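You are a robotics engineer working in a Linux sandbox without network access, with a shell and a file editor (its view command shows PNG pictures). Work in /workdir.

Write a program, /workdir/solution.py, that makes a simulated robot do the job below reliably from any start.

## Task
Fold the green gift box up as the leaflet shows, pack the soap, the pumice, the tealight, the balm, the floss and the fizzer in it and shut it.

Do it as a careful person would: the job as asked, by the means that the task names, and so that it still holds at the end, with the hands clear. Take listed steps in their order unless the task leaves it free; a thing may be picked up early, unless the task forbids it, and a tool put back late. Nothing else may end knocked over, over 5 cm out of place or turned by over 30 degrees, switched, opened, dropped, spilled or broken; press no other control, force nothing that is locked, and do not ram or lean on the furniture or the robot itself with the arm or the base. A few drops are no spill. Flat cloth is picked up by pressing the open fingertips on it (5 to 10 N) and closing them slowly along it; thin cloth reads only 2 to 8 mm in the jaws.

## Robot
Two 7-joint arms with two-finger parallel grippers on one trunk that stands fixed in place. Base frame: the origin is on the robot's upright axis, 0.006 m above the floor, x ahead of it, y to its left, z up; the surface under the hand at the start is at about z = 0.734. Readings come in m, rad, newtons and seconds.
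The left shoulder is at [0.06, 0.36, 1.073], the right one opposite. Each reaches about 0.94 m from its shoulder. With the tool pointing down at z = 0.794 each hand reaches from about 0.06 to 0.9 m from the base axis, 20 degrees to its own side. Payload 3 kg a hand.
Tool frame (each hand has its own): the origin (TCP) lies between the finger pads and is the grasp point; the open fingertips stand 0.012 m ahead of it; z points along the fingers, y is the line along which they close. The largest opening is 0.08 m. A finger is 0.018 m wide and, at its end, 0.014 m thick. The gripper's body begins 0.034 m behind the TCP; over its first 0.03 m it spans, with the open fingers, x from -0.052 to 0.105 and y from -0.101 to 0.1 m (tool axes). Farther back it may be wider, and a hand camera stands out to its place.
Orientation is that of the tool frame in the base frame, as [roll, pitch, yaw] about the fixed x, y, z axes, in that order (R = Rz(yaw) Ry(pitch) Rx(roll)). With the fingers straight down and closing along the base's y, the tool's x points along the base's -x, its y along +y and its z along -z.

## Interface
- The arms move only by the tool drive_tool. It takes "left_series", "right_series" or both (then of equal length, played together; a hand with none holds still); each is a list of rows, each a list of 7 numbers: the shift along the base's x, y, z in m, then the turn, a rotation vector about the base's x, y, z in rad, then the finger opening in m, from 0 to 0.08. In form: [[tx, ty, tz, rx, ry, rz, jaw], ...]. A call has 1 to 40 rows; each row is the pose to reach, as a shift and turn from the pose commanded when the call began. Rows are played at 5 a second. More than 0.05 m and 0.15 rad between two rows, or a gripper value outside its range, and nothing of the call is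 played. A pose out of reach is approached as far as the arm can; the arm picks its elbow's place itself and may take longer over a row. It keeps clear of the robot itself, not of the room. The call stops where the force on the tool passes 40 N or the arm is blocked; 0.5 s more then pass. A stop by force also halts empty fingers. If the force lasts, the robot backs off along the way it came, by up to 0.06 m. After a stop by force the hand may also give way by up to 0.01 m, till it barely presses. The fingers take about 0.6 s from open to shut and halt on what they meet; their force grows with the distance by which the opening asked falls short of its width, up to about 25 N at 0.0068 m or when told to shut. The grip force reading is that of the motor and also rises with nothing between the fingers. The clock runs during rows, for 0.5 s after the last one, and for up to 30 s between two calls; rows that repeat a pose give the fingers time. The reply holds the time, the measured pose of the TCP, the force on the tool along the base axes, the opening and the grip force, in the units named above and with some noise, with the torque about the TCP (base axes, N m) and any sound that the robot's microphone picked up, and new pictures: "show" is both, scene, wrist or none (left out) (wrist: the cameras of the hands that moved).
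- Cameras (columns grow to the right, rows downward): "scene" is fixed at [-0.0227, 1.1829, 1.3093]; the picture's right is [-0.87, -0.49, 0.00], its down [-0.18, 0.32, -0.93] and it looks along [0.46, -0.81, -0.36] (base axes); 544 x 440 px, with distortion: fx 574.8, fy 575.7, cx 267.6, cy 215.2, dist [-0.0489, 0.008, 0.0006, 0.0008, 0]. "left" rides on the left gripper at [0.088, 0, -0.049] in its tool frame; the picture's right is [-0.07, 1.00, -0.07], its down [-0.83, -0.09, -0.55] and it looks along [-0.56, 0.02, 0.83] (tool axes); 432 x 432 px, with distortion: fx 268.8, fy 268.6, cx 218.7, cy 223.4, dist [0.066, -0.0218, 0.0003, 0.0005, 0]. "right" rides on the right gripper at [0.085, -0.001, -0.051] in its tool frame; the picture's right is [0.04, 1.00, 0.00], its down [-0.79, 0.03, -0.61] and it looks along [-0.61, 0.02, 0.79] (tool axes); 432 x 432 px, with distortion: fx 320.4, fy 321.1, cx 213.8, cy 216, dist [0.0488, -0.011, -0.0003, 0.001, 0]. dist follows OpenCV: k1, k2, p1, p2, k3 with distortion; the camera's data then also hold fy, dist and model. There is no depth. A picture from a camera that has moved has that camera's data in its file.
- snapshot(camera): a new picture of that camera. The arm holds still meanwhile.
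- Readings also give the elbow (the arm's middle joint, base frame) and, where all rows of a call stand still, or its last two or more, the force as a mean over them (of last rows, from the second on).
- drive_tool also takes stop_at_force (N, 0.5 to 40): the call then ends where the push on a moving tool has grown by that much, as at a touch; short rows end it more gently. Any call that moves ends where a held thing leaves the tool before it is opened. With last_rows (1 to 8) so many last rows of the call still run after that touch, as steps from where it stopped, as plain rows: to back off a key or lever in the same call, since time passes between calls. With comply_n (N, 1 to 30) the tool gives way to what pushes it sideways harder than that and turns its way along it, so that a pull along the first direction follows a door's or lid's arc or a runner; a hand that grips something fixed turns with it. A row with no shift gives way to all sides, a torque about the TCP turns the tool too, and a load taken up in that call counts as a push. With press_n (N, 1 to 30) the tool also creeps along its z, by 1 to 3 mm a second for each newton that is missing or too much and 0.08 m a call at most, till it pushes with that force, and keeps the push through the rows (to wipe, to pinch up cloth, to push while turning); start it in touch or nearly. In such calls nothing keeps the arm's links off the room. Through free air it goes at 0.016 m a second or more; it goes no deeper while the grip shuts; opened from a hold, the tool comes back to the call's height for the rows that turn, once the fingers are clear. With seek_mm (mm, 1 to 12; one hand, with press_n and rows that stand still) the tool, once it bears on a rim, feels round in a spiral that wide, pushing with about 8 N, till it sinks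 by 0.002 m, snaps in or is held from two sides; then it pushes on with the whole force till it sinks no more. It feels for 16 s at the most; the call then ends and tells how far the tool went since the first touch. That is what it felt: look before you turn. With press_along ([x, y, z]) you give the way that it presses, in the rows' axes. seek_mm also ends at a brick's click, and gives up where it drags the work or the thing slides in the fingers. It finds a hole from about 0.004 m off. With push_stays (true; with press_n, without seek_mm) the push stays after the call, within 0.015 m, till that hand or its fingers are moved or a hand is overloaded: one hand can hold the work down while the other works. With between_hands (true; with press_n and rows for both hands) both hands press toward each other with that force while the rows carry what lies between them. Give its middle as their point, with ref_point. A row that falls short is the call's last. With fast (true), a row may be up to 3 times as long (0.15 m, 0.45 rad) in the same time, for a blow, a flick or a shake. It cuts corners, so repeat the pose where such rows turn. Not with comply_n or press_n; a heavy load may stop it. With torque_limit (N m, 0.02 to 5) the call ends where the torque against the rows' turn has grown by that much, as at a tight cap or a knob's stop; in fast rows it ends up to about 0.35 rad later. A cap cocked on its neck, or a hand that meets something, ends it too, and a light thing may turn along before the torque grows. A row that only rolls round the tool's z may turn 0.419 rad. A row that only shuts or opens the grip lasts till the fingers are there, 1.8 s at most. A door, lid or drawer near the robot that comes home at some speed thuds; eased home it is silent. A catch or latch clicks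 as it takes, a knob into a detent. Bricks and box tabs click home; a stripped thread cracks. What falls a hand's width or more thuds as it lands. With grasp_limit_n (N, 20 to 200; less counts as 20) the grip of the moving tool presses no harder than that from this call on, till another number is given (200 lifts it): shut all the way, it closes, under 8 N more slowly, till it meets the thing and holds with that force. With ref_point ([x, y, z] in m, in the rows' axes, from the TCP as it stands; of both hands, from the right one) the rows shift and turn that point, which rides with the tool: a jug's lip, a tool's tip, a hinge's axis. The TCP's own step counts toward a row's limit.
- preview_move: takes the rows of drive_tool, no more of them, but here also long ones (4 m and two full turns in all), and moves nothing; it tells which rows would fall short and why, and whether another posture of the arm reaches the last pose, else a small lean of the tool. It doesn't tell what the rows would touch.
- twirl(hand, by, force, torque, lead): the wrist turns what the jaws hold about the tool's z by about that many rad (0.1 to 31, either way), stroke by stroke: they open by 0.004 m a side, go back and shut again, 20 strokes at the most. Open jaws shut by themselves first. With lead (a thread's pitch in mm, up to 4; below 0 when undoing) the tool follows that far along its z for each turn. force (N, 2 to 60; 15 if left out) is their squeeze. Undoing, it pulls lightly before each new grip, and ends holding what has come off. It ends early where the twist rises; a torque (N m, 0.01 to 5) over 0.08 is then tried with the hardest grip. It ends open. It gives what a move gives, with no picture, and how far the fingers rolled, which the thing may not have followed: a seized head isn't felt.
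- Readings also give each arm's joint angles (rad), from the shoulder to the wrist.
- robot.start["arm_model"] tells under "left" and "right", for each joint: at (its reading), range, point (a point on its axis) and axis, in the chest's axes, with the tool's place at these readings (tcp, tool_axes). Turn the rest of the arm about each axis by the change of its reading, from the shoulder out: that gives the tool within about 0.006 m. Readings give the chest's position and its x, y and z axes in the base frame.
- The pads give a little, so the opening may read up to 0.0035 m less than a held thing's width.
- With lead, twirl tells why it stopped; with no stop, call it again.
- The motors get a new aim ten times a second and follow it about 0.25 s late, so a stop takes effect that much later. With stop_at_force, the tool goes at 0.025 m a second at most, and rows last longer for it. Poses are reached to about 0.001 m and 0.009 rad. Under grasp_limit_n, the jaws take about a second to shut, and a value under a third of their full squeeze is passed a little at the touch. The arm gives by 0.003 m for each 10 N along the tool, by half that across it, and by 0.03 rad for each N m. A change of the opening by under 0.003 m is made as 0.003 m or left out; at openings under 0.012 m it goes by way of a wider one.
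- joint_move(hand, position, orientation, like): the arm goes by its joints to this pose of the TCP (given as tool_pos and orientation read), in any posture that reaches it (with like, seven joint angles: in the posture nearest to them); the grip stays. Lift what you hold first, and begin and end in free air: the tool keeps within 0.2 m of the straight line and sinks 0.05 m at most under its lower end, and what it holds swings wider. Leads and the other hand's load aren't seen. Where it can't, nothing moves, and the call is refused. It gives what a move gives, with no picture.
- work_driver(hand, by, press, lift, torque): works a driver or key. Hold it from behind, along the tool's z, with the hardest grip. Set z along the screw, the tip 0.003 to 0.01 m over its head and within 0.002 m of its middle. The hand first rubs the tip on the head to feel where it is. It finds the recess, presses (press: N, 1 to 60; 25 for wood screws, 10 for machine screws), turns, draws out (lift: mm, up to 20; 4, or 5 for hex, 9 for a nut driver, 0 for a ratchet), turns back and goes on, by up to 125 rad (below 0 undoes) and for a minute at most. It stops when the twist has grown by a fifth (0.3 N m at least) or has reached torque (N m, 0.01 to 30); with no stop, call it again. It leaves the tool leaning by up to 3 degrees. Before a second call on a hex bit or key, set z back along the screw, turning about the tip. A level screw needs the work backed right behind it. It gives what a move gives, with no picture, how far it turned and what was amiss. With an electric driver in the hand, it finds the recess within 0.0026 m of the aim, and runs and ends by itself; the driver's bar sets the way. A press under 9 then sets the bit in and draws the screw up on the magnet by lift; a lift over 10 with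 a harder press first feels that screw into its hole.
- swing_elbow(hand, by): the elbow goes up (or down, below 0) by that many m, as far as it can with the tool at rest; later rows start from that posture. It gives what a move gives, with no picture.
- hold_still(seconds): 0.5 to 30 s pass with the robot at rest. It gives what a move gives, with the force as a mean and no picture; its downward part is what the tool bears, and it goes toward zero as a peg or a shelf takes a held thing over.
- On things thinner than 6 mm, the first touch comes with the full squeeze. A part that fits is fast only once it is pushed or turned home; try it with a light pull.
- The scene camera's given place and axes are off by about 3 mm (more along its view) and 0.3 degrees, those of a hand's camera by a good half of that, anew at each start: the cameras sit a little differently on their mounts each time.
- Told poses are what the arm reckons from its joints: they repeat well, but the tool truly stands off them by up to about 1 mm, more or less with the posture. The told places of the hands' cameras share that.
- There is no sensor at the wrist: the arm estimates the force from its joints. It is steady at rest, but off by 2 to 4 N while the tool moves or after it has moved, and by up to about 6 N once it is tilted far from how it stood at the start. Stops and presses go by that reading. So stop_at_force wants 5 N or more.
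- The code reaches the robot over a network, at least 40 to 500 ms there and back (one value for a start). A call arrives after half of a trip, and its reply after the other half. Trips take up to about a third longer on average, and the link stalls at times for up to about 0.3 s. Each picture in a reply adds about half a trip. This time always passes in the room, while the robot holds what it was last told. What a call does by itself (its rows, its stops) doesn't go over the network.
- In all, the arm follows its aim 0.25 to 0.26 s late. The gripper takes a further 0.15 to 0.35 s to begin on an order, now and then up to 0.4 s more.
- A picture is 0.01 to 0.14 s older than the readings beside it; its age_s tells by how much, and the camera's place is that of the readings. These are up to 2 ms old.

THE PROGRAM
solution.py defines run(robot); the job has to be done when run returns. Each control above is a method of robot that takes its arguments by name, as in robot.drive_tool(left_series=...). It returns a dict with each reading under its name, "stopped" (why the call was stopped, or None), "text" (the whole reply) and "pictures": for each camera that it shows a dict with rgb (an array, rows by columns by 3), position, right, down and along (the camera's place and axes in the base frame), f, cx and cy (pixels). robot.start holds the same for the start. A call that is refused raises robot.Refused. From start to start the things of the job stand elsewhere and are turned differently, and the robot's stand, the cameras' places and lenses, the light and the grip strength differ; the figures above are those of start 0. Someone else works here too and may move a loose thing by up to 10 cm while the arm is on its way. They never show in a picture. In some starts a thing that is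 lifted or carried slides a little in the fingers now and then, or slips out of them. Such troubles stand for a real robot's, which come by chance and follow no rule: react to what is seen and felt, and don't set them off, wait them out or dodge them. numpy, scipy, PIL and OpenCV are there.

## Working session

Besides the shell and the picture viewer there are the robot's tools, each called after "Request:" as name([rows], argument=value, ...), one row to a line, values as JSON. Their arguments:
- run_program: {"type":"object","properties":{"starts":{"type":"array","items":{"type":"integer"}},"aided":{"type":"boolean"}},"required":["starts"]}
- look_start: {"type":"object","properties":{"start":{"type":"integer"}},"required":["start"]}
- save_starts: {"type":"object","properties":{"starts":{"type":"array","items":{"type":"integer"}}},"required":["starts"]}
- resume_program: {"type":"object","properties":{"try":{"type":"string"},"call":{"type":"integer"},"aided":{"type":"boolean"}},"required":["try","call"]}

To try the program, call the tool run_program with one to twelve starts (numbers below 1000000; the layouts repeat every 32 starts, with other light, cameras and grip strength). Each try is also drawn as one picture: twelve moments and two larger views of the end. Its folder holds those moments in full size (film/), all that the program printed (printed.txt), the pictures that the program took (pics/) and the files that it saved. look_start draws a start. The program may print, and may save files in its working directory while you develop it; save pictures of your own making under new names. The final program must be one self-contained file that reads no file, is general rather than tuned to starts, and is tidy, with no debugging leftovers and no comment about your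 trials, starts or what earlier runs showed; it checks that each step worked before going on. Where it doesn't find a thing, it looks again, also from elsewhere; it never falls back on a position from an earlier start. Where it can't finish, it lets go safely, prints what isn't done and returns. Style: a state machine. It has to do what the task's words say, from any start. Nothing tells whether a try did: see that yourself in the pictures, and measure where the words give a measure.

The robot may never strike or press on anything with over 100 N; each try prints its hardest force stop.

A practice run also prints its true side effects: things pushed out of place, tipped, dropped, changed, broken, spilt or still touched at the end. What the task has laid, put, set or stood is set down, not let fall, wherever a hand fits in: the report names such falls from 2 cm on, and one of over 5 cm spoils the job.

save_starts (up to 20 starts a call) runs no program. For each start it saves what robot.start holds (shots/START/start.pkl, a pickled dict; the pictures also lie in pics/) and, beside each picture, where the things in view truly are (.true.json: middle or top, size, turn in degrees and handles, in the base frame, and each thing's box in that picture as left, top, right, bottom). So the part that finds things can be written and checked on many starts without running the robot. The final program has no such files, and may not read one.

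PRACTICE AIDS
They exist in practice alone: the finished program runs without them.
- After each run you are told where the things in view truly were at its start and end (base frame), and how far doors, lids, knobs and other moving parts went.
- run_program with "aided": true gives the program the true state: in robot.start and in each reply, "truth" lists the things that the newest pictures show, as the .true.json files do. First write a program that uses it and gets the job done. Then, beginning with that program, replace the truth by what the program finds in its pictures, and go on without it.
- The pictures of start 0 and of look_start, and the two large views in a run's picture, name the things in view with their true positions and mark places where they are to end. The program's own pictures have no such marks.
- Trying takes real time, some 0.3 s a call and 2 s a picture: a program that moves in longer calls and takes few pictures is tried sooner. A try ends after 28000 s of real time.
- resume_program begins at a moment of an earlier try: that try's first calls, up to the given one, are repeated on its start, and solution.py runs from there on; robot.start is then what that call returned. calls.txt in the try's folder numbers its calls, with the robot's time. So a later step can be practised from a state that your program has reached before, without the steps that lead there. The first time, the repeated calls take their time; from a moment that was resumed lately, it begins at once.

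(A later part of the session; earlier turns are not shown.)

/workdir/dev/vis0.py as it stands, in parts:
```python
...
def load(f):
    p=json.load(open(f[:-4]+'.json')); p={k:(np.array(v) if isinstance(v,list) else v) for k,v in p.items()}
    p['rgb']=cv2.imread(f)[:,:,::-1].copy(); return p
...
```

View /workdir/start0/pics/000_scene.png

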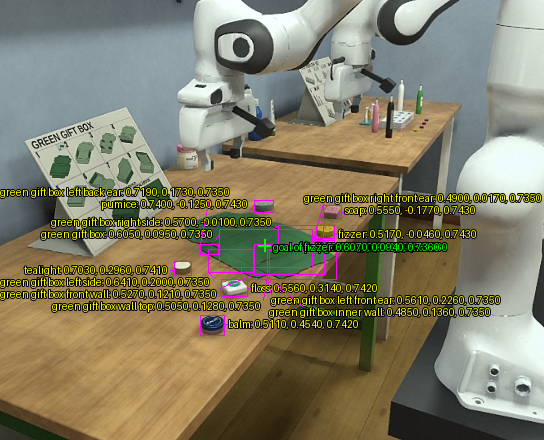

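```bash
cd /workdir; ls runs runs/001*/ runs/001*/pics dev pics | head -120; cat shots/2/pics/*right.true.json | head -c 6000
```

```text
dev:
__pycache__
geo.py
lib0.py
vis0.py

pics:

runs:
003_start0
004_start0
005_start2
006_start2
007_start2
008_start2
009_start2
010_start2
011_start2
012_start2
013_start2
014_start2
{"time_s": 0.0, "things": [{"name": "green gift box", "centre": [0.565, -0.05, 0.744], "size": [0.183, 0.128, 0.003], "yaw": -91.0, "tilt": 0, "foot_top_z": [0.742, 0.745], "box": [256, 153, 445, 266]}, {"name": "soap", "centre": [0.594, -0.245, 0.751], "size": [0.052, 0.035, 0.018], "yaw": -68.0, "tilt": 0, "foot_top_z": [0.742, 0.76], "box": [153, 204, 202, 241]}, {"name": "green gift box inside", "top": [0.567, -0.05, 0.745], "size": [0.156, 0.091], "yaw": -91.0}, {"name": "pumice", "centre": [0.498, -0.224, 0.752], "size": [0.06, 0.04, 0.019], "yaw": -56.0, "tilt": 0, "foot_top_z": [0.742, 0.761], "box": [171, 126, 225, 172]}, {"name": "tealight", "centre": [0.531, -0.448, 0.751], "size": [0.041, 0.041, 0.017], "yaw": 33.0, "tilt": 0, "foot_top_z": [0.742, 0.759], "box": [-2, 140, 12, 172]}, {"name": "balm", "centre": [0.578, 0.2, 0.752], "size": [0.04, 0.04, 0.019], "yaw": -120.0, "tilt": 0, "foot_top_z": [0.742, 0.761]}, {"name": "floss", "centre": [0.712, 0.224, 0.751], "size": [0.047, 0.041, 0.017], "yaw": -158.0, "tilt": 0, "foot_top_z": [0.742, 0.759]}, {"name": "fizzer", "centre": [0.531, 0.302, 0.752], "size": [0.039, 0.039, 0.019], "yaw": -125.0, "tilt": 0, "foot_top_z": [0.742, 0.761]}, {"name": "green gift box right front ear", "centre": [0.479, -0.159, 0.744], "handles": [[0.461, -0.155, 0.744]], "moves": "turns", "axis": [0.02, 1.0, 0.0], "pivot": [0.502, -0.16, 0.744], "now": 0.0, "shut_open": [90.0, 0.0], "box": [242, 108, 281, 159]},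 {"name": "green gift box right side", "centre": [0.563, -0.161, 0.744], "moves": "turns", "axis": [-1.0, 0.02, 0.0], "pivot": [0.563, -0.142, 0.744], "now": 0.0, "shut_open": [90.0, 0.0], "box": [227, 154, 275, 247]}, {"name": "green gift box front wall", "centre": [0.482, -0.049, 0.744], "moves": "turns", "axis": [0.02, 1.0, 0.0], "pivot": [0.501, -0.049, 0.744], "now": -0.0, "shut_open": [90.0, 0.0], "box": [274, 115, 446, 174]}, {"name": "green gift box wall top", "centre": [0.459, -0.048, 0.744], "moves": "turns", "axis": [0.02, 1.0, 0.0], "pivot": [0.463, -0.048, 0.744], "now": -0.0, "shut_open": [90.0, 0.0], "box": [286, 109, 447, 139]}, {"name": "green gift box inner wall", "centre": [0.437, -0.048, 0.744], "handles": [[0.427, -0.048, 0.744]], "moves": "turns", "axis": [0.02, 1.0, 0.0], "pivot": [0.456, -0.048, 0.744], "now": 0.0, "shut_open": [90.0, 0.0], "box": [287, 66, 449, 131]}, {"name": "green gift box right back ear", "centre": [0.645, -0.162, 0.744], "handles": [[0.661, -0.158, 0.744]], "moves": "turns", "axis": [-0.02, -1.0, 0.0], "pivot": [0.624, -0.162, 0.744], "now": 0.0, "shut_open": [90.0, 0.0], "box": [227, 244, 254, 273]}, {"name": "green gift box left front ear", "centre": [0.482, 0.062, 0.744], "handles": [[0.465, 0.054, 0.744]], "moves": "turns", "axis": [0.02, 1.0, 0.0], "pivot": [0.506, 0.062, 0.744], "now": 0.0, "shut_open": [90.0, 0.0]}, {"name": "green gift box left side", "centre": [0.567, 0.061, 0.744], "moves": "turns", "axis": [1.0, -0.02, 0.0], "pivot": [0.566, 0.041, 0.744], "now": 0.0, "shut_open": [90.0, 0.0], "box": [400, 183, 445, 268]}]}ls: cannot access 'runs/001*/': No such file or directory
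ls: cannot access 'runs/001*/pics': No such file or directory
```

```bash
cd /workdir; ls runs/003_start0 runs/003_start0/pics runs/004_start0/pics; ls /tmp/*.png 2>/dev/null | head -40
```

```text
runs/003_start0:
calls.txt
film
film.png
pics
printed.txt
solution.py

runs/003_start0/pics:
000_left.json
000_left.png
000_right.json
000_right.png
000_scene.json
000_scene.png
002_right.json
002_right.png
004_right.json
004_right.png
005_right.json
005_right.png
007_right.json
007_right.png
008_right.json
008_right.png
010_right.json
010_right.png

runs/004_start0/pics:
000_left.json
000_left.png
000_right.json
000_right.png
000_scene.json
000_scene.png
001_left.json
001_left.png
005_left.json
005_left.png
010_left.json
010_left.png
014_left.json
014_left.png
/tmp/m.png
/tmp/m_left0.png
/tmp/m_left1.png
/tmp/m_right0.png
/tmp/m_right1.png
/tmp/m_scene0.png
/tmp/m_scene1.png
```

```bash
cd /workdir; cat > dev/mont.py <<'E'
import sys,cv2,numpy as np
def mont(fs,out='/tmp/m.png',cols=3,scale=1.0):
    ims=[]
    for f in fs:
        im=cv2.imread(f) if isinstance(f,str) else f
        im=cv2.resize(im,None,fx=scale,fy=scale,interpolation=cv2.INTER_AREA if scale<1 else cv2.INTER_CUBIC)
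        if isinstance(f,str): cv2.putText(im,f.split('/')[-1][:-4],(3,12),0,0.42,(0,255,255),1)
        ims.append(im)
    h=max(i.shape[0] for i in ims); w=max(i.shape[1] for i in ims)
    rows=(len(ims)+cols-1)//cols
    M=np.zeros((rows*h,cols*w,3),np.uint8)
    for k,i in enumerate(ims): M[k//cols*h:k//cols*h+i.shape[0],k%cols*w:k%cols*w+i.shape[1]]=i
    cv2.imwrite(out,M)
if __name__=='__main__':
    mont(sys.argv[3:],cols=int(sys.argv[1]),scale=float(sys.argv[2]))
E
python dev/mont.py 3 1 runs/003_start0/pics/0{02,04,05,07,08,10}_right.png
```

```text
(no output)
```

View /tmp/m.png

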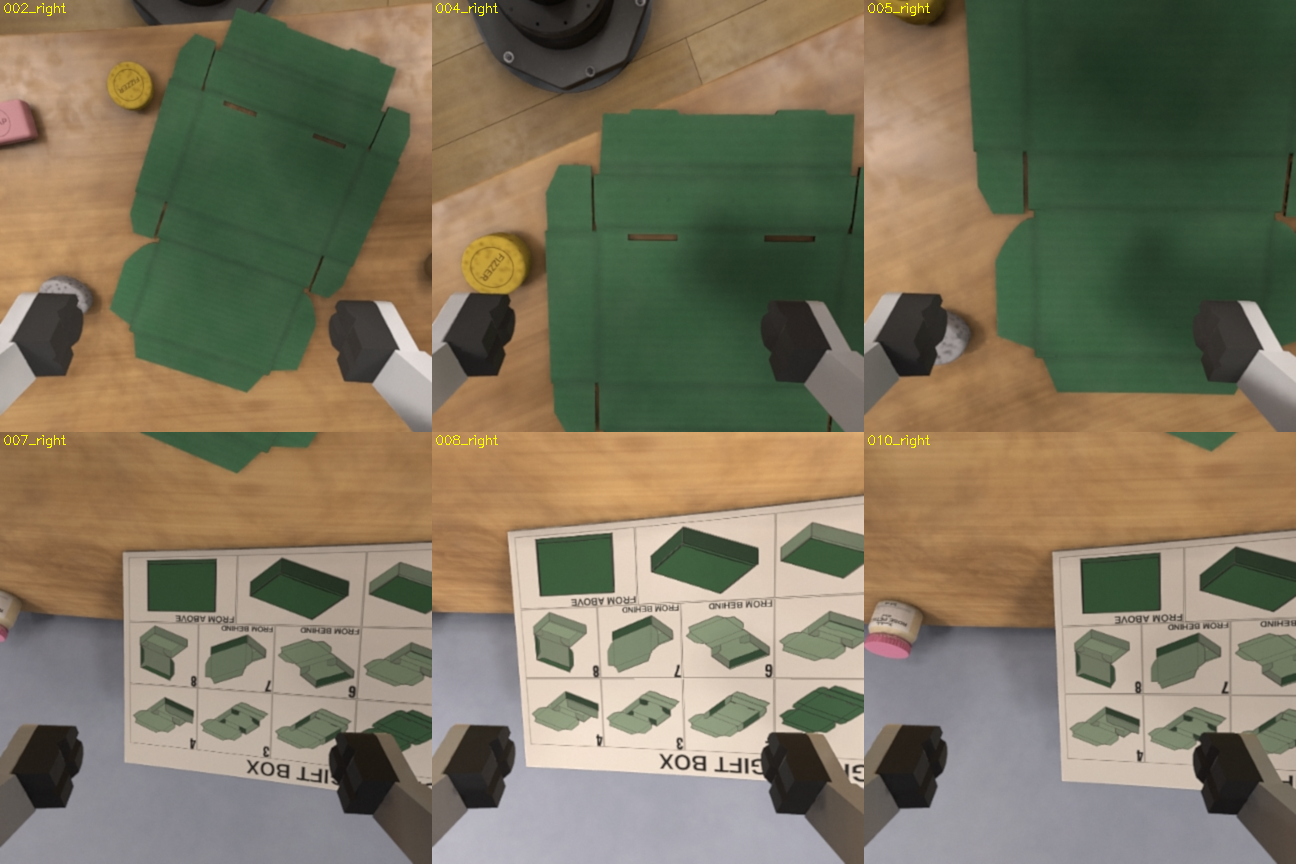

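```bash
cd /workdir; python -c "
import cv2
im=cv2.imread('runs/003_start0/pics/008_right.png')[40:340,60:432]
im=cv2.resize(cv2.rotate(im,cv2.ROTATE_180),None,fx=3.2,fy=3.2,interpolation=cv2.INTER_CUBIC);cv2.imwrite('/tmp/m.png',im)"; cat runs/014_start2/log.txt | tail -22 | cut -c1-250
```

```text
drag -3 0.004 0 -10  | r err [ 1.7 -0.5  5.9] F [ 1.1 -3.6 12.4] w 70.0 {} ([0.499, -0.047, 0.744], -91.0, 0)
  up  {} ([0.499, -0.047, 0.744], -91.0, 0)
drag -7 0.01 106.99999999999999 0  | r err [5.7 1.8 9.8] F [ 8.7 -3.5 19.8] w 69.3 {} ([0.417, -0.043, 0.744], -91.0, 0)
  up  {} ([0.415, -0.043, 0.744], -91.0, 0)
drag -3 0.01 22.999999999999964 0  | r err [3.3 0.5 6. ] F [ 5.6 -1.9 13.5] w 69.4 {} ([0.401, -0.042, 0.744], -91.0, 0)
  up  {} ([0.4, -0.042, 0.744], -91.0, 0)
a20  | l err [-0.2  0.7 -0.7] F [-1.4  2.2 -5.1] w 0.0 | r err [0.7 0.2 7.7] F [-5.4 -3.1 20.3] w 30.1 {'ls': 17.4} ([0.401, -0.042, 0.744], -91.0, 0)
  rel  | l err [-0.3 -0.3 -0.5] F [-4.2 -0.5 -1.6] w 0.0 {'ls': 4.6} ([0.401, -0.042, 0.744], -91.0, 0)
a40  | l err [ 0.   1.3 -0. ] F [-4.4  5.2 -1.7] w 0.0 | r err [0.9 0.3 7.7] F [-4.4 -2.9 19.9] w 30.1 {'ls': 36.9} ([0.401, -0.042, 0.744], -91.0, 0)
  rel  | l err [-0.6  0.4  0.2] F [-3.  -0.6  0. ] w 0.0 {'ls': 15.9} ([0.401, -0.042, 0.744], -91.0, 0)
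a60  | l err [-0.   1.6  0.1] F [-3.2  6.  -1.3] w 0.0 | r err [1.3 0.3 7.7] F [-3.4 -2.5 19.6] w 30.1 {'ls': 56.4} ([0.401, -0.042, 0.744], -90.0, 0)
  rel  | l err [-0.2 -0.1  0.2] F [-2.7 -1.1 -1.9] w 0.0 {'ls': 26.8} ([0.401, -0.042, 0.744], -90.0, 0)
a90  | l err [0.2 1.3 0.5] F [-1.3  4.  -1.5] w 0.0 | r err [1.8 0.4 7.6] F [-2.5 -2.3 19.1] w 30.1 {'ls': 94.6} ([0.402, -0.042, 0.744], -90.0, 0)
  rel  | l err [-0.1  0.1  0.3] F [-1.7 -0.3 -1.4] w 0.0 {'ls': 48.1} ([0.402, -0.042, 0.744], -90.0, 0)
a105  | l err [0.8 0.8 0.6] F [-0.1  4.9 -0.9] w 0.0 | r err [2.  0.4 7.6] F [-2.2 -2.2 18.9] w 30.1 {'ls': 114.9} ([0.402, -0.042, 0.744], -90.0, 0)
  rel  | l err [-0.2 -0.6  0. ] F [-2.5 -0.1 -0.5] w 0.0 {'ls': 59.0} ([0.402, -0.042, 0.744], -90.0, 0)
a120  | l err [0.  0.9 0.3] F [-4.5  4.2 -0.1] w 0.0 | r err [2.1 0.5 7.6] F [-1.7 -2.  19. ] w 30.1 {'ls': 133.6} ([0.402, -0.042, 0.744], -90.0, 0)
  rel  | l err [-0.6 -0.4  0.4] F [-2.5 -1.7 -1.1] w 0.0 {'ls': 69.5} ([0.402, -0.042, 0.744], -90.0, 0)
a135  | l err [0.2 4.2 2. ] F [-6.3 12.9  5.8] w 0.0 | r err [ 2.4 -0.2  7.7] F [-1.  -3.4 18.9] w 30.1 {'lfe': -21.3, 'ls': 144.1, 'lbe': -21.3} ([0.402, -0.042, 0.744], -90.0, 0)
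  rel  | l err [-0.3 -0.1  0.1] F [-1.9 -2.  -0.9] w 0.0 {'lfe': -7.2, 'ls': 77.9, 'lbe': -7.2} ([0.402, -0.042, 0.744], -90.0, 0)
wait  | l err [-0.  -0.   0.7] F [-2.5  0.9  0.8] w 0.0 | r err [2.4 0.1 7.7] F [-1.2 -2.1 18.6] w 30.1 {'lfe': -7.2, 'ls': 77.9, 'lbe': -7.2} ([0.402, -0.042, 0.744], -90.0, 0)
wait  | l err [-0.  -0.   0.7] F [-2.6  0.7  0.7] w 0.0 | r err [2.5 0.6 7.7] F [-0.9 -0.7 18.4] w 30.0 {'lfe': -7.2, 'ls': 77.9, 'lbe': -7.2} ([0.402, -0.041, 0.744], -90.0, 0)
```

View /tmp/m.png

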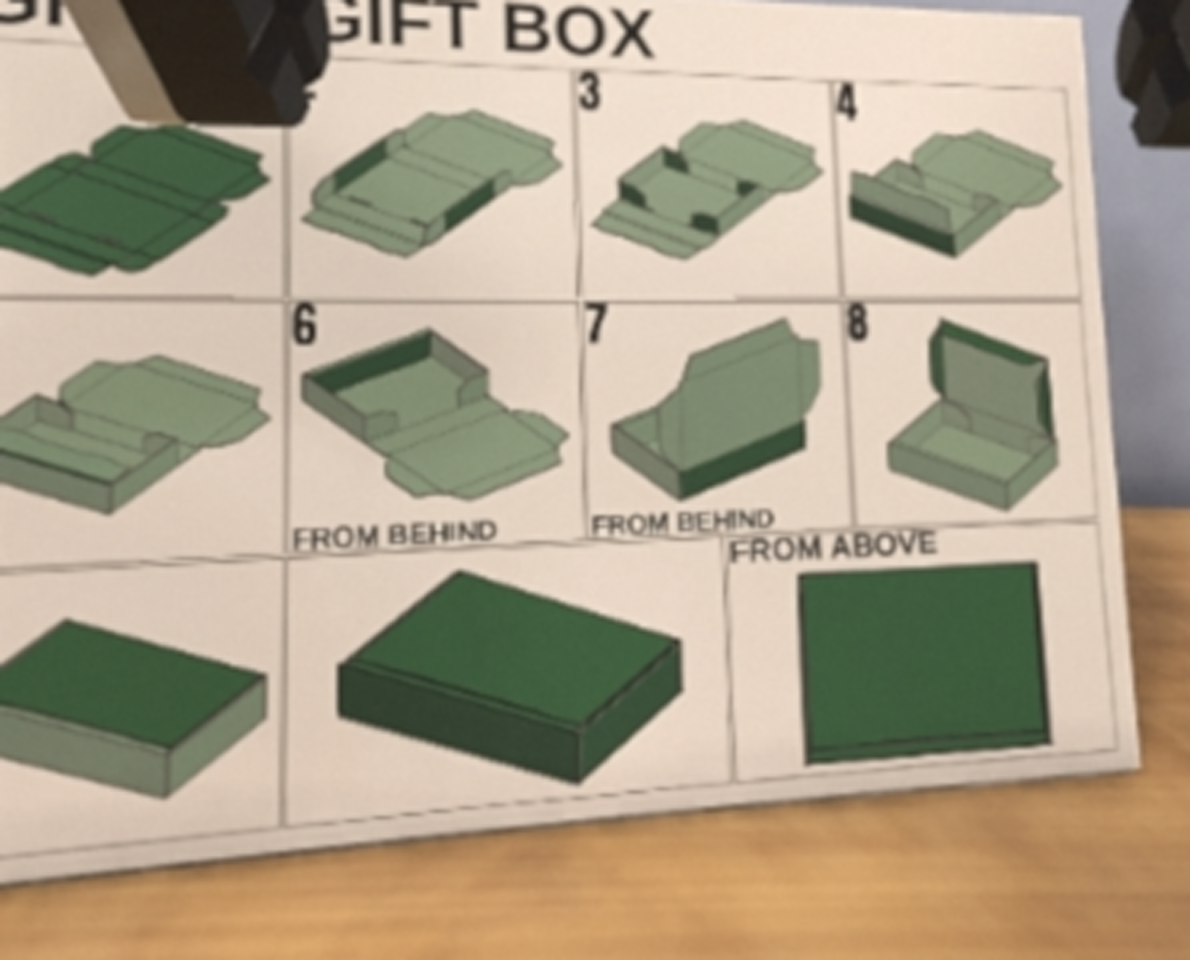

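```bash
cd /workdir; python -c "
import pickle,json,glob,numpy as np
s=pickle.load(open('shots/2/start.pkl','rb'))
print(s['arm_model']); print(s['text'][-600:])
for k in range(32):
    T={}
    for f in glob.glob(f'shots/{k}/pics/*.true.json'):
        for t in json.load(open(f))['things']: T[t['name']]=t
    b=T.get('green gift box'); print(k,b and (b['centre'],b['yaw']),end=' | ')
"
```

```text
{'left': {'at': [0.21817, -0.23771, 0.12985, 2.45201, 0.03089, 0.92677, 0.31765], 'range': [[-2.86234, 2.86234], [-1.72788, 1.72788], [-2.86234, 2.86234], [0.10472, 3.03687], [-2.86234, 2.86234], [-0.57596, 3.12414], [-3.64774, 2.07694]], 'point': [[0.06, 0.36, 0.0], [0.06, 0.36, 0.0], [-0.0126, 0.3761, 0.3071], [0.0627, 0.3485, 0.3264], [0.3998, 0.2329, 0.1613], [0.3998, 0.2329, 0.1613], [0.4833, 0.2054, 0.0542]], 'axis': [[0.0, 0.0, -1.0], [0.2164, 0.9763, 0.0], [0.2299, -0.0509, -0.9719], [0.3374, 0.9409, 0.0305], [-0.7581, 0.2523, 0.6014], [0.32, 0.9474, 0.0058], [-0.0007, -0.0059, 1.0]], 'slides': [False, False, False, False, False, False, False], 'tcp': [0.4833, 0.206, -0.0458], 'tool_axes': [[-1.0, 0.0081, -0.0006], [0.0081, 1.0, 0.0059], [0.0007, 0.0059, -1.0]]}, 'right': {'at': [0.2789, -0.17558, 0.09669, 2.4679, 0.02286, 0.84945, 0.36024], 'range': [[-2.86234, 2.86234], [-1.72788, 1.72788], [-2.86234, 2.86234], [0.10472, 3.03687], [-2.86234, 2.86234], [-0.57596, 3.12414], [-3.64774, 2.07694]], 'point': [[0.06, -0.36, 0.0], [0.06, -0.36, 0.0], [0.0069, -0.3752, 0.3111], [0.0825, -0.3453, 0.3255], [0.4026, -0.223, 0.1335], [0.4026, -0.223, 0.1335], [0.4849, -0.1921, 0.0265]], 'axis': [[0.0, 0.0, 1.0], [-0.2754, 0.9613, 0.0], [-0.1679, -0.0481, 0.9846], [-0.3655, 0.9306, -0.0169], [0.7024, 0.2639, -0.661], [-0.3515, 0.9362, 0.0002], [-0.0009, -0.0001, -1.0]], 'slides':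 [False, False, False, False, False, False, False], 'tcp': [0.4848, -0.1921, -0.0735], 'tool_axes': [[-1.0, 0.0011, 0.0009], [0.0011, 1.0, -0.0001], [-0.0009, -0.0001, -1.0]]}}
.0, 0.0, 0.0]
left_ft_torque: [0.0, 0.0, 0.0]
left_width: 0.0799
left_finger_force: 0.1
left_joint angles: [0.218, -0.237, 0.129, 2.452, 0.031, 0.927, 0.318]
left_elbow: [0.0632, 0.348, 1.3991]
right_tool_pos: [0.4847, -0.192, 0.9994]
right_orientation: [-3.142, -0.002, 3.14]
right_wrist_force: [0.0, 0.0, 0.0]
right_ft_torque: [0.0, 0.0, 0.0]
right_width: 0.0799
right_finger_force: 0.0
right_joint angles: [0.279, -0.176, 0.096, 2.468, 0.023, 0.85, 0.36]
right_elbow: [0.0822, -0.345, 1.398]
chest position: [-0.0001, 0.0001, 1.0731]
chest axes: [[1.0, 0.0, 0.0], [0.0, 1.0, 0.0], [0.0, 0.0, 1.0]]
0 ([0.605, 0.095, 0.735], -109.0) | 1 ([0.574, -0.001, 0.743], -83.0) | 2 ([0.565, -0.05, 0.744], -91.0) | 3 ([0.565, -0.283, 0.735], -59.0) | 4 ([0.625, 0.028, 0.743], -60.0) | 5 ([0.622, -0.068, 0.739], -78.0) | 6 ([0.556, -0.05, 0.75], 69.0) | 7 ([0.568, 0.012, 0.743], -111.0) | 8 ([0.599, -0.145, 0.742], -67.0) | 9 ([0.47, 0.117, 0.742], -108.0) | 10 ([0.567, -0.193, 0.733], -52.0) | 11 ([0.627, 0.002, 0.748], -174.0) | 12 ([0.564, 0.056, 0.732], -104.0) | 13 ([0.533, -0.126, 0.747], -80.0) | 14 ([0.658, 0.029, 0.742], 91.0) | 15 ([0.484, -0.066, 0.735], -77.0) | 16 ([0.604, -0.101, 0.733], -95.0) | 17 ([0.569, -0.122, 0.749], -115.0) | 18 ([0.494, 0.023, 0.732], -120.0) | 19 ([0.565, -0.031, 0.734], -100.0) | 20 ([0.527, -0.048, 0.746], -103.0) | 21 ([0.526, -0.164, 0.751], -81.0) | 22 ([0.549, -0.158, 0.742], -105.0) | 23 ([0.595, -0.038, 0.735], -104.0) | 24 ([0.602, 0.003, 0.747], -96.0) | 25 ([0.617, -0.076, 0.737], -122.0) | 26 ([0.608, 0.095, 0.742], -59.0) | 27 ([0.569, 0.106, 0.743], -86.0) | 28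 ([0.592, -0.009, 0.747], -72.0) | 29 ([0.605, -0.091, 0.738], 114.0) | 30 ([0.666, 0.097, 0.745], -173.0) | 31 ([0.546, -0.111, 0.742], -74.0) | 
```

```bash
cd /workdir; cat > dev/lib1.py <<'E'
import numpy as np, sys, pickle
from scipy.spatial.transform import Rotation as Rot
np.set_printoptions(precision=1,suppress=True,linewidth=200)
HANDS=('left','right')
FLIP=np.diag([1.,-1.,-1.])
def V(*a): return np.array(a,float)
def cosd(a): return np.cos(np.radians(a))
def sind(a): return np.sin(np.radians(a))
def rz(d): return Rot.from_euler('z',d,degrees=True).as_matrix()
def axes(q): return Rot.from_euler('ZYX',q[3:6],degrees=True).as_matrix()@FLIP
def other(h): return 'right' if h=='left' else 'left'
def pose(p,az=180,tilt=0,roll=0,jaw=0,pt=(0,0,12)):
    q=V(0,0,0,az,tilt,roll,jaw); q[:3]=np.asarray(p)-axes(q)@V(*pt); return q
def tolog(): sys.stdout=open('log.txt','w',buffering=1)
class Stop(Exception): pass
class Rig:
    def __init__(s,robot):
        s.r=robot; s.o=robot.start; s.q={h:V(0,0,0,180,0,0,80) for h in HANDS}; s.T={}; s.cam={}; s.n=0
        for h in HANDS: s.q[h]=s.meas(h)
        s.note(s.o)
    def note(s,o):
        s.o=o; s.fresh={}
        for h in HANDS:
            p=(o.get('pictures') or {}).get(h)
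            if p is not None and h+'_tool_pos' in o:
                m=s.meas(h); R=axes(m)
                s.cam[h]=(R.T@(p['position']*1000-m[:3]),R.T@np.c_[p['right'],p['down'],p['along']])
        for t in o.get('truth') or []:
            n=t['name'].replace('green gift box ','').replace('green gift ','')
            s.T[n]=t; s.fresh[n]=t
    def meas(s,h):
        R=Rot.from_euler('xyz',s.o[h+'_orientation']).as_matrix()
        a=Rot.from_matrix(R@FLIP).as_euler('ZYX',degrees=True)
        a[0]+=360*round((s.q[h][3]-a[0])/360)
        return np.r_[np.array(s.o[h+'_tool_pos'])*1000,a,np.clip(s.o[h+'_width']*1000,0,80)]
    def go(s,W,v=30,w=8,hold=0,show='none',**kw):
        W={h:np.atleast_2d(np.array(x,float)) for h,x in W.items()}
        n=max(len(x) for x in W.values())
        cur={h:s.q[h] for h in W}; out={h:[] for h in W}
        for i in range(n):
            nx={h:W[h][min(i,len(W[h])-1)] for h in W}
            m=max(1,int(np.ceil(max(max(np.linalg.norm((nx[h]-cur[h])[:3])/v,np.linalg.norm((nx[h]-cur[h])[3:6])/w) for h in W)-1e-6)))
            for h in W:
                for k in range(1,m+1):
                    q=cur[h]+(nx[h]-cur[h])*k/m; q[6]=nx[h][6]; out[h].append(q)
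            cur=nx
        for h in W: out[h]+=[out[h][-1]]*hold
        N=len(next(iter(out.values())))
        for a in range(0,N,40):
            rows={h+'_series':[[float(x) for x in np.r_[(q-s.q[h])[:3]/1000,Rot.from_matrix(axes(q)@axes(s.q[h]).T).as_rotvec(),q[6]/1000]] for q in out[h][a:a+40]] for h in W}
            o=s.r.drive_tool(**rows,show=show if a+40>=N else 'none',**kw); s.n+=1
            for h in W: s.q[h]=out[h][min(N,a+40)-1]
            s.note(o)
            extra=[l for l in o['text'].split('\n') if not l.startswith(('time','left_','right_','chest','truth','left joints','right joints','stops so far','stopped'))]
            if extra: print('   TEXT',s.n,str(extra)[:300])
            if o['stopped']:
                print('   STOPPED',s.n,o['stopped'])
                for h in HANDS: s.q[h]=np.r_[s.meas(h)[:6],s.q[h][6]]
                if 'stop_at_force' not in kw:
                    s.r.snapshot(camera='scene'); raise Stop('stop')
                break
        return s.o
    def lookpose(s,h,c,t,down=(1,0,0),jaw=80):
        c=np.array(c,float);a=np.array(t)-c;a/=np.linalg.norm(a);r=np.cross(down,a);r/=np.linalg.norm(r);d=np.cross(a,r)
        Rt=Rot.from_matrix(np.c_[r,d,a]@s.cam[h][1].T).as_matrix()
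        e=Rot.from_matrix(Rt@FLIP).as_euler('ZYX',degrees=True); e[0]%=360
        return np.r_[c-Rt@s.cam[h][0],e,jaw]
    def rep(s,tag,hs=HANDS):
        m=''
        for h in hs:
            m+=f" |{h[0]} e{(s.meas(h)-s.q[h])[:3]} F{np.round(s.o[h+'_wrist_force']).astype(int)} w{s.o[h+'_width']*1000:.1f}"
        a=' '.join(''.join(w[0] for w in n.split())+f"={t['now']:.0f}" for n,t in sorted(s.fresh.items()) if 'now' in t and abs(t['now'])>0.9)
        b=s.fresh.get('box')
        print(s.n,tag,m,a,(b['centre'],b['yaw'],b['tilt']) if b else '')
    def up(s,h,z): q=s.q[h].copy(); q[2]=z; return q
class Box:
    def __init__(s,c,yaw,z): s.c=V(c[0],c[1],z); s.yaw=yaw; s.R=rz(yaw)
    def p(s,x,y,z=0): return s.c+s.R@V(x,y,z)
    def pose(s,x,y,z,az,tilt=0,roll=0,jaw=0,pt=(0,0,12)): return pose(s.p(x,y,z),(s.yaw+az)%360,tilt,roll,jaw,pt)
    def side(s,k,x,y,z,tilt=0,jaw=0,pt=(0,0,12),roll=0,daz=0):
        """pose for the hand on side k; x outward, pt given as (outward, box y, along fingers)"""
        return s.pose(k*x,y,z,(0 if k>0 else 180)+k*daz,tilt,k*roll,jaw,(pt[0],-k*pt[1],pt[2]))
    def hand(s,k): return 'right' if k*sind(s.yaw)<0 else 'left'
PIV={'left side':(-91.5,0),'right side':(91.5,0),'front wall':(0,-64),'back wall':(0,64)}
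def truebox(g,z):
    t=g.T['box']; A=[(0,0)]; P=[t['centre'][:2]]
    for n,a in PIV.items():
        if n in g.fresh: A.append(a); P.append(g.fresh[n]['pivot'][:2])
    A=np.array(A,float);P=np.array(P)*1000; yaw=t['yaw']
    return Box((P-A@rz(yaw)[:2,:2].T).mean(0),yaw,z)
E
cat > dev/man.py <<'E'
from lib1 import *
def touch(g,h,q):
    g.go({h:q+V(0,0,15,0,0,0,0)}); g.go({h:q-V(0,0,3,0,0,0,0)},v=5,hold=1)
    return g.meas(h)[2]-q[2]
def shift_blank(g,B,T,y=25,sq=1.5):
    def P(b,x,z): return {B.hand(k):b.side(k,x,y,z,pt=(-8.7,0,12)) for k in (-1,1)}
    g.go(P(B,136,60)); g.go(P(B,136,0),v=12); g.go(P(B,128.5-sq,0),v=3,hold=1,show='both'); g.rep('clamp')
    path=[P(Box(B.c+(T.c-B.c)*u,B.yaw+(T.yaw-B.yaw)*u,B.c[2]),128.5-sq,0) for u in np.linspace(0,1,13)[1:]]
    g.go({h:[p[h] for p in path] for h in HANDS},v=10,w=3,hold=1,show='both'); g.rep('moved')
    g.go(P(T,136,0.5),v=4); g.go(P(T,136,60),show='both'); g.rep('rel')
def hold(g,B,k,x=35,y=25,tilt=5,jaw=30):
    return [B.side(k,x,y,z,tilt,jaw,(8.7,0,12)) for z in (60,12,-4)]
def side_up(g,B,k,top=119):
    h=B.hand(k); o=other(h); H=hold(g,B,-k)
    def L(d,z): return B.side(k,91.5+d,-52,z,30,0,(-8.7,0,3))
    def A(a): return L(37*cosd(a)+1.5*sind(a),37*sind(a))
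    g.go({o:H[:2],h:[L(55,70),L(55,30)]}); g.go({o:H[2],h:L(55,0)},v=8)
    g.go({h:[A(a) for a in np.linspace(0,top,13)]},v=5,hold=1,show='both'); g.rep('side')
    g.go({h:[A(100),L(5,60)]},v=8); g.go({o:H[0],h:L(30,80)},v=20,show='both'); g.rep('rel')
def ear_in(g,B,k,e,tilt=8):
    h=B.hand(k)
    def E(x,y,z=14): return B.side(k,x,e*y,z,tilt,0)
    g.go({h:[E(128,100,60),E(128,100)]},v=20)
    g.go({h:[E(100,102),E(78,96),E(66,78)]},v=8,show='both'); g.rep('ear a',[h])
    g.go({h:[E(62,55),E(66,42),E(72,40)]},v=8,show='both'); g.rep('ear b',[h])
    g.go({h:[E(62,50),E(55,72,20),E(55,80,60)]},v=12,show='both'); g.rep('ear rel',[h])
def ears(g,B,k):
    h=B.hand(k); o=other(h); H=hold(g,B,-k,x=60,tilt=5)
    g.go({o:H[:2],h:B.side(k,128,-100,60,8)}); g.go({o:H[2]},v=8)
    for e in (-1,1): ear_in(g,B,k,e)
    g.go({o:H[0],h:B.side(k,100,40,70,5)},v=20)
E
cat > solution.py <<'E'
import sys; sys.path.insert(0,'/workdir/dev')
from man import *
def run(robot):
    tolog()
    g=Rig(robot); B=truebox(g,742.4)
    g.go({B.hand(k):B.side(k,150,25,150) for k in (-1,1)},show='both')
    B=truebox(g,742.4); print(B.c,B.yaw)
    T=Box((387+25,-40),-90,742.4)
    shift_blank(g,B,T); B=truebox(g,742.4); print(B.c,B.yaw)
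    for k in (-1,1): side_up(g,B,k)
    B=truebox(g,742.4); print(B.c,B.yaw)
    for k in (1,-1): ears(g,B,k)
E
cat > dev/l <<'E'
#!/bin/bash
cd /workdir/runs; for d in $(ls -d */ | tail -${1:-1}); do echo "== $d"; cut -c1-${2:-220} $d/log.txt; done
E
chmod +x dev/l
```

```text
(no output)
```

Request:
run_program(starts=[2], aided=true)

```text
start 2: the program crashed; ended at 46 s after 20 calls; force stops 1, the hardest at 40 N; side effects: gift is still touched; picture: runs/015_start2/film.png
truly, at the start (base frame, m): green gift box middle [0.565, -0.05, 0.744], turned -91.0 degrees; soap middle [0.594, -0.245, 0.751], turned -68.0 degrees; green gift box inside top [0.567, -0.05, 0.745], turned -91.0 degrees; pumice middle [0.498, -0.224, 0.752], turned -56.0 degrees; tealight middle [0.531, -0.448, 0.751], turned 33.0 degrees; balm middle [0.578, 0.2, 0.752], turned -120.0 degrees; floss middle [0.712, 0.224, 0.751], turned -158.0 degrees; fizzer middle [0.531, 0.302, 0.752], turned -125.0 degrees; green gift box right front ear middle [0.479, -0.159, 0.744], turned to 0.0 degrees (shut 90.0, open 0.0); green gift box right side middle [0.563, -0.161, 0.744], turned to 0.0 degrees (shut 90.0, open 0.0); green gift box front wall middle [0.482, -0.049, 0.744], turned to -0.0 degrees (shut 90.0, open 0.0); green gift box wall top middle [0.459, -0.048, 0.744], turned to -0.0 degrees (shut 90.0, open 0.0); green gift box inner wall middle [0.437, -0.048, 0.744], turned to 0.0 degrees (shut 90.0, open 0.0); green gift box right back ear middle [0.645, -0.162, 0.744], turned to 0.0 degrees (shut 90.0, open 0.0); green gift box left front ear middle [0.482, 0.062, 0.744], turned to 0.0 degrees (shut 90.0, open 0.0); green gift box left side middle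 [0.567, 0.061, 0.744], turned to 0.0 degrees (shut 90.0, open 0.0)
truly, at the end (base frame, m): green gift box middle [0.413, -0.039, 0.744], turned -90.0 degrees; soap middle [0.594, -0.245, 0.751], turned -68.0 degrees; green gift box inside top [0.415, -0.039, 0.745], turned -90.0 degrees; pumice middle [0.498, -0.224, 0.752], turned -56.0 degrees; balm middle [0.578, 0.2, 0.752], turned -120.0 degrees; floss middle [0.712, 0.224, 0.751], turned -158.0 degrees; fizzer middle [0.531, 0.302, 0.752], turned -125.0 degrees; green gift box left side middle [0.414, 0.06, 0.761], turned to 67.7 degrees (shut 90.0, open 0.0); green gift box right front ear middle [0.329, -0.137, 0.761], turned to 0.0 degrees (shut 90.0, open 0.0); green gift box left back ear middle [0.496, 0.059, 0.761], turned to 0.0 degrees (shut 90.0, open 0.0); green gift box back wall middle [0.497, -0.04, 0.744], turned to -0.0 degrees (shut 90.0, open 0.0); green gift box right side middle [0.413, -0.138, 0.761], turned to 68.0 degrees (shut 90.0, open 0.0); green gift box left front ear middle [0.33, 0.06, 0.761], turned to 0.4 degrees (shut 90.0, open 0.0); green gift box front wall middle [0.33, -0.039, 0.744], turned to -0.2 degrees (shut 90.0, open 0.0); green gift box wall top middle [0.308, -0.039, 0.744], turned to -0.0 degrees (shut 90.0, open 0.0); green gift box lid middle [0.575, -0.04, 0.744], turned to 0.0 degrees (shut 90.0, open 0.0)
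truly, parts that move: green gift box right front ear turns from 90 (shut) to 0 (open) degrees: 0 at the start, 0 to 0 on the way, 0 at the end; green gift box right side turns from 90 (shut) to 0 (open) degrees: 0 at the start, -0.1 to 132.5 on the way, 68 at the end; green gift box front wall turns from 90 (shut) to 0 (open) degrees: -0 at the start, -0.2 to -0 on the way, -0.2 at the end; green gift box wall top turns from 90 (shut) to 0 (open) degrees: -0 at the start, -0 to -0 on the way, -0 at the end; green gift box inner wall turns from 90 (shut) to 0 (open) degrees: 0 at the start, 0 to 0 on the way, -0 at the end; green gift box right back ear turns from 90 (shut) to 0 (open) degrees: 0 at the start, 0 to 0 on the way, 0 at the end; green gift box left front ear turns from 90 (shut) to 0 (open) degrees: 0 at the start, 0 to 0.4 on the way, 0.4 at the end; green gift box left side turns from 90 (shut) to 0 (open) degrees: 0 at the start, -0.1 to 132.6 on the way, 67.7 at the end
Traceback (most recent call last):
  File "solution.py", line 12, in run
    for k in (1,-1): ears(g,B,k)
                     ~~~~^^^^^^^
  File "/workdir/dev/man.py", line 29, in ears
    g.go({o:H[:2],h:B.side(k,128,-100,60,8)}); g.go({o:H[2]},v=8)
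                                               ~~~~^^^^^^^^^^^^^^
  File "/workdir/dev/lib1.py", line 60, in go
    s.r.snapshot(camera='scene'); raise Stop('stop')
                                  ^^^^^^^^^^^^^^^^^^
lib1.Stop: stop
```

```bash
/workdir/dev/l
```

```text
== 015_start2/
[564.7 -50.3 742.4] -91.0
4 clamp  |l e[0.4 2.2 0.3] F[-2  6 -1] w0.0 |r e[ 0.1 -2.7 -0.1] F[ 1 -8  1] w0.0  ([0.565, -0.05, 0.744], -91.0, 0)
5 moved  |l e[ 0.2  2.1 -0.1] F[2 4 0] w0.0 |r e[ 0.5 -2.2  0. ] F[ 2 -6  1] w0.0  ([0.413, -0.039, 0.744], -90.0, 0)
7 rel  |l e[-0.4 -0.3  0.4] F[ 0  0 -2] w0.0 |r e[-0.3 -0.5  0.3] F[ 1 -4  0] w0.0  ([0.413, -0.039, 0.744], -90.0, 0)
[412.6 -39.2 742.4] -90.0
10 side  |l e[ 0.1  2.3 -0. ] F[-2  6  2] w0.0 |r e[ 0.7 -0.   6.6] F[-1 -6 18] w30.1 ls=133 ([0.413, -0.039, 0.744], -90.0, 0)
12 rel  |l e[ 0.5 -0.6 -0.2] F[-3  1 -1] w0.0 |r e[-0.1 -0.3 -0.5] F[ 1 -1  0] w30.0 ls=68 ([0.413, -0.039, 0.744], -90.0, 0)
15 side  |l e[ 1.4 -0.3  6.4] F[-2  5 14] w30.0 |r e[ 0.2 -1.6  0.2] F[ 2 -3  1] w0.0 ls=68 rs=132 ([0.413, -0.039, 0.744], -90.0, 0)
17 rel  |l e[-0.1  0.  -0. ] F[-2 -1 -2] w30.0 |r e[-0.3 -0.6  0.4] F[1 1 1] w0.0 ls=68 rs=68 ([0.413, -0.039, 0.744], -90.0, 0)
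[413.2 -39.4 742.4] -90.0
   STOPPED 19 stopped in row 2 (left hand): the force on the tool passed its limit at 40 N (the readings are from after the stop); the commanded pose is now the measured one
```

```bash
cd /workdir; ls runs/015_start2/pics/*.png runs/015_start2/film | xargs -n1 basename | tr '\n' ' '; cat runs/015_start2/calls.txt | tail -4
```

```text
000_left.png 000_right.png 000_scene.png 001_left.png 001_right.png 001_scene.png 004_left.png 004_right.png 004_scene.png 005_left.png 005_right.png 005_scene.png 007_left.png 007_right.png 007_scene.png 010_left.png 010_scene.png 012_left.png 012_right.png 012_scene.png 015_right.png 015_scene.png 017_left.png 017_right.png 017_scene.png 020_scene.png film: 00_0s.png 01_3s.png 02_8s.png 03_13s.png 04_16s.png 05_26s.png 06_26s.png 07_29s.png 08_39s.png 09_43s.png 10_46s.png 11_46s.png 17 42.6 s drive_tool
18 44.5 s drive_tool
19 45.6 s drive_tool
20 45.7 s snapshot
```

View /workdir/runs/015_start2/film.png

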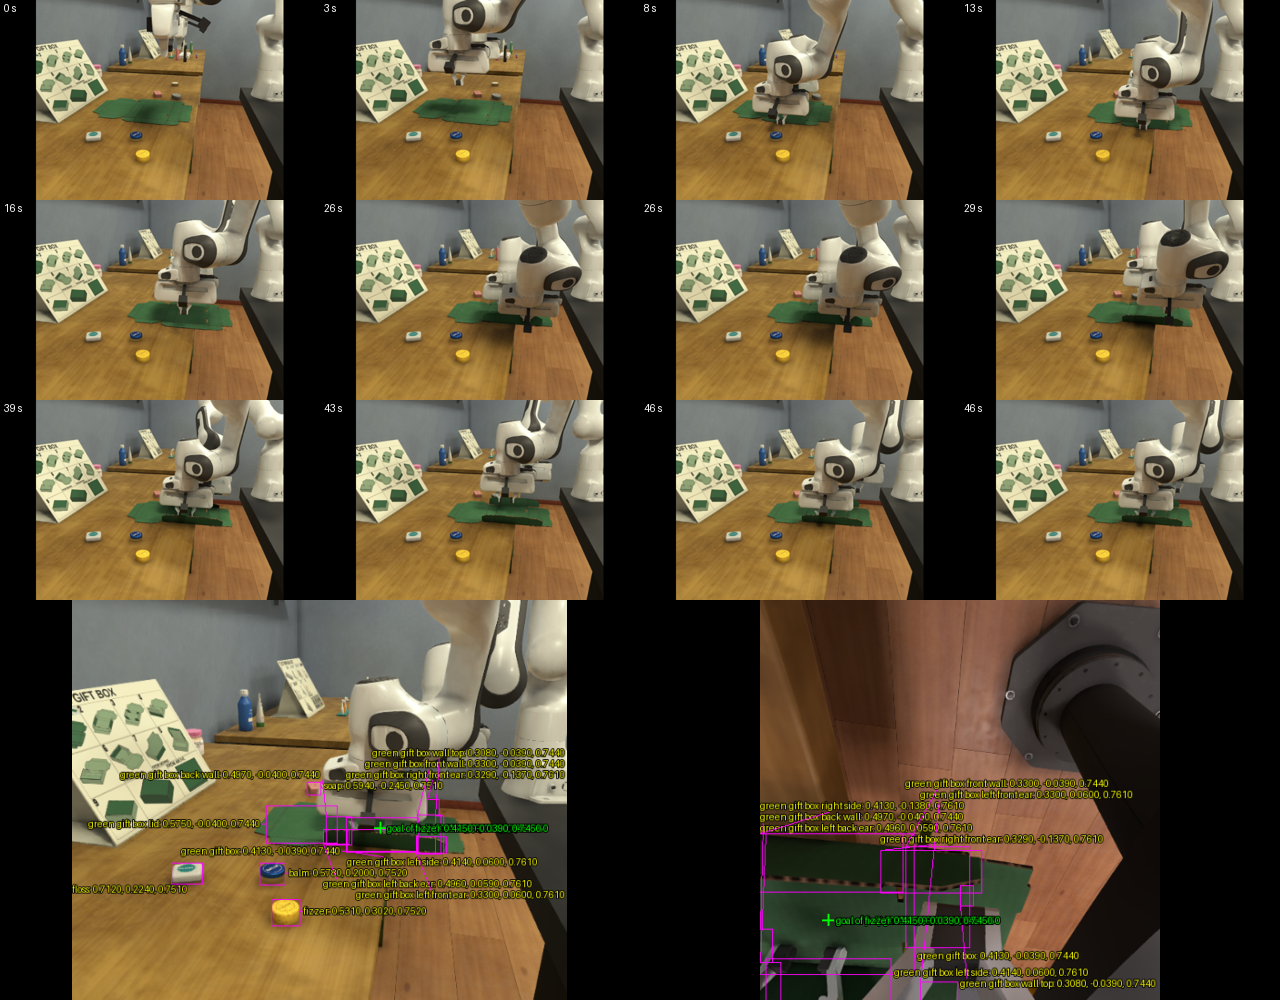

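```bash
cd /workdir; python - <<'E'
import re
s=open('dev/man.py').read()
s=s.replace("for z in (60,12,-4)]","for z in (60,7,-3)]").replace("g.go({o:H[:2],h:[L(55,70),L(55,30)]}); g.go({o:H[2],h:L(55,0)},v=8)","g.go({o:H[:2],h:[L(55,70),L(55,10)]},v=20); g.go({o:H[2],h:L(55,0)},v=2.5)").replace("g.go({o:H[2]},v=8)","g.go({o:H[2]},v=2.5)")
open('dev/man.py','w').write(s)
E
cat > solution.py <<'E'
import sys; sys.path.insert(0,'/workdir/dev')
from man import *
def run(robot):
    tolog()
    g=Rig(robot); B=truebox(g,742.4); print(B.c,B.yaw)
    for k in (1,-1): ears(g,B,k)
    g.go({B.hand(k):B.side(k,150,0,150) for k in (-1,1)},show='both'); g.rep('end')
E
```

```text
(no output)
```

Request:
resume_program(try="015_start2", call=17, aided=true)

```text
start 2: the program ran to its end; ended at 92 s after 23 calls; force stops 0; side effects: gift hangs over the edge; picture: runs/016_start2/film.png
truly, at the start (base frame, m): green gift box middle [0.565, -0.05, 0.744], turned -91.0 degrees; soap middle [0.594, -0.245, 0.751], turned -68.0 degrees; green gift box inside top [0.567, -0.05, 0.745], turned -91.0 degrees; pumice middle [0.498, -0.224, 0.752], turned -56.0 degrees; tealight middle [0.531, -0.448, 0.751], turned 33.0 degrees; balm middle [0.578, 0.2, 0.752], turned -120.0 degrees; floss middle [0.712, 0.224, 0.751], turned -158.0 degrees; fizzer middle [0.531, 0.302, 0.752], turned -125.0 degrees; green gift box right front ear middle [0.479, -0.159, 0.744], turned to 0.0 degrees (shut 90.0, open 0.0); green gift box right side middle [0.563, -0.161, 0.744], turned to 0.0 degrees (shut 90.0, open 0.0); green gift box front wall middle [0.482, -0.049, 0.744], turned to -0.0 degrees (shut 90.0, open 0.0); green gift box wall top middle [0.459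, -0.048, 0.744], turned to -0.0 degrees (shut 90.0, open 0.0); green gift box inner wall middle [0.437, -0.048, 0.744], turned to 0.0 degrees (shut 90.0, open 0.0); green gift box right back ear middle [0.645, -0.162, 0.744], turned to 0.0 degrees (shut 90.0, open 0.0); green gift box left front ear middle [0.482, 0.062, 0.744], turned to 0.0 degrees (shut 90.0, open 0.0); green gift box left side middle [0.567, 0.061, 0.744], turned to 0.0 degrees (shut 90.0, open 0.0)
truly, at the end (base frame, m): green gift box middle [0.416, -0.04, 0.744], turned -90.0 degrees; soap middle [0.594, -0.245, 0.751], turned -68.0 degrees; green gift box inside top [0.418, -0.04, 0.745], turned -90.0 degrees; pumice middle [0.498, -0.224, 0.752], turned -56.0 degrees; tealight middle [0.531, -0.448, 0.751], turned 33.0 degrees; balm middle [0.578, 0.2, 0.752], turned -120.0 degrees; floss middle [0.712, 0.224, 0.751], turned -158.0 degrees; fizzer middle [0.531, 0.302, 0.752], turned -125.0 degrees; green gift box right side middle [0.416, -0.142, 0.76], turned to 57.6 degrees (shut 90.0, open 0.0); green gift box left side middle [0.416, 0.06, 0.761], turned to 61.4 degrees (shut 90.0, open 0.0); green gift box right front ear middle [0.351, -0.123, 0.772], turned to 78.2 degrees (shut 90.0, open 0.0); green gift box right back ear middle [0.48, -0.124, 0.771], turned to 80.4 degrees (shut 90.0, open 0.0); green gift box left front ear middle [0.352, 0.04, 0.771], turned to 81.0 degrees (shut 90.0, open 0.0); green gift box left back ear middle [0.479, 0.041, 0.771], turned to 83.4 degrees (shut 90.0, open 0.0); green gift box front wall middle [0.333, -0.04, 0.744], turned to -0.2 degrees (shut 90.0, open 0.0); green gift box back wall middle [0.499, -0.04, 0.744], turned to 0.0 degrees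 (shut 90.0, open 0.0)
truly, parts that move: green gift box right front ear turns from 90 (shut) to 0 (open) degrees: 0 at the start, 0 to 155 on the way, 78.2 at the end; green gift box right side turns from 90 (shut) to 0 (open) degrees: 0 at the start, -0.1 to 132.5 on the way, 57.6 at the end; green gift box front wall turns from 90 (shut) to 0 (open) degrees: -0 at the start, -0.2 to -0 on the way, -0.2 at the end; green gift box wall top turns from 90 (shut) to 0 (open) degrees: -0 at the start, -0 to -0 on the way, -0 at the end; green gift box inner wall turns from 90 (shut) to 0 (open) degrees: 0 at the start, 0 to 0 on the way, -0 at the end; green gift box right back ear turns from 90 (shut) to 0 (open) degrees: 0 at the start, 0 to 156.8 on the way, 80.4 at the end; green gift box left front ear turns from 90 (shut) to 0 (open) degrees: 0 at the start, 0 to 158.4 on the way, 81 at the end; green gift box left side turns from 90 (shut) to 0 (open) degrees: 0 at the start, -0.1 to 132.6 on the way, 61.4 at the end
```

```bash
/workdir/dev/l
```

```text
== 016_start2/
[413.2 -39.4 742.4] -90.0
4 ear a  |r e[0.  0.3 0.1] F[-2 -1  2] w0.0 ls=68 rfe=95 rs=92 ([0.415, -0.04, 0.744], -90.0, 0)
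5 ear b  |r e[-0.3  0.1 -0.5] F[1 0 0] w0.0 ls=68 rfe=155 rs=58 ([0.415, -0.04, 0.744], -90.0, 0)
6 ear rel  |r e[-0.2 -0.1 -0.7] F[ 0 -1  0] w0.0 ls=68 rfe=79 rs=58 ([0.415, -0.04, 0.744], -90.0, 0)
8 ear a  |r e[0.8 0.4 0.2] F[3 1 1] w0.0 ls=68 rbe=103 rs=92 ([0.415, -0.04, 0.744], -90.0, 0)
9 ear b  |r e[ 0.   0.2 -0.2] F[0 2 0] w0.0 ls=68 rbe=157 rfe=79 rs=57 ([0.415, -0.04, 0.744], -90.0, 0)
10 ear rel  |r e[-0.2 -0.  -0.4] F[0 0 1] w0.0 ls=68 rbe=80 rs=57 ([0.415, -0.04, 0.744], -90.0, 0)
15 ear a  |l e[-0.2  0.   0. ] F[-3  0  0] w0.0 lfe=87 ls=92 rbe=80 rs=58 ([0.416, -0.04, 0.744], -90.0, 0)
16 ear b  |l e[ 0.2 -0.1  0.2] F[-2 -1 -1] w0.0 lfe=158 ls=60 rbe=80 rs=58 ([0.417, -0.04, 0.744], -90.0, 0)
17 ear rel  |l e[ 0.  -0.3  0.3] F[-2 -1 -1] w0.0 lfe=81 ls=60 rbe=80 rfe=78 rs=58 ([0.417, -0.04, 0.744], -90.0, 0)
19 ear a  |l e[ 0.7 -0.2  0.7] F[4 1 1] w0.0 lbe=111 lfe=81 ls=92 rbe=80 rfe=78 rs=58 ([0.416, -0.04, 0.744], -90.0, 0)
20 ear b  |l e[-0.4 -0.5 -0.3] F[-3 -3 -1] w0.0 lbe=162 lfe=81 ls=61 rbe=80 rs=58 ([0.416, -0.04, 0.744], -90.0, 0)
21 ear rel  |l e[ 0.1 -0.1 -0.1] F[-2  0 -1] w0.0 lbe=84 ls=61 rbe=80 rfe=78 rs=58 ([0.416, -0.04, 0.744], -90.0, 0)
23 end  |l e[ 0.6  0.9 -0.1] F[-1 -1 -1] w0.0 |r e[ 0.3  0.  -0.2] F[2 0 0] w0.0 lbe=83 lfe=81 ls=61 rbe=80 rfe=78 rs=58 ([0.416, -0.04, 0.744], -90.0, 0)
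```

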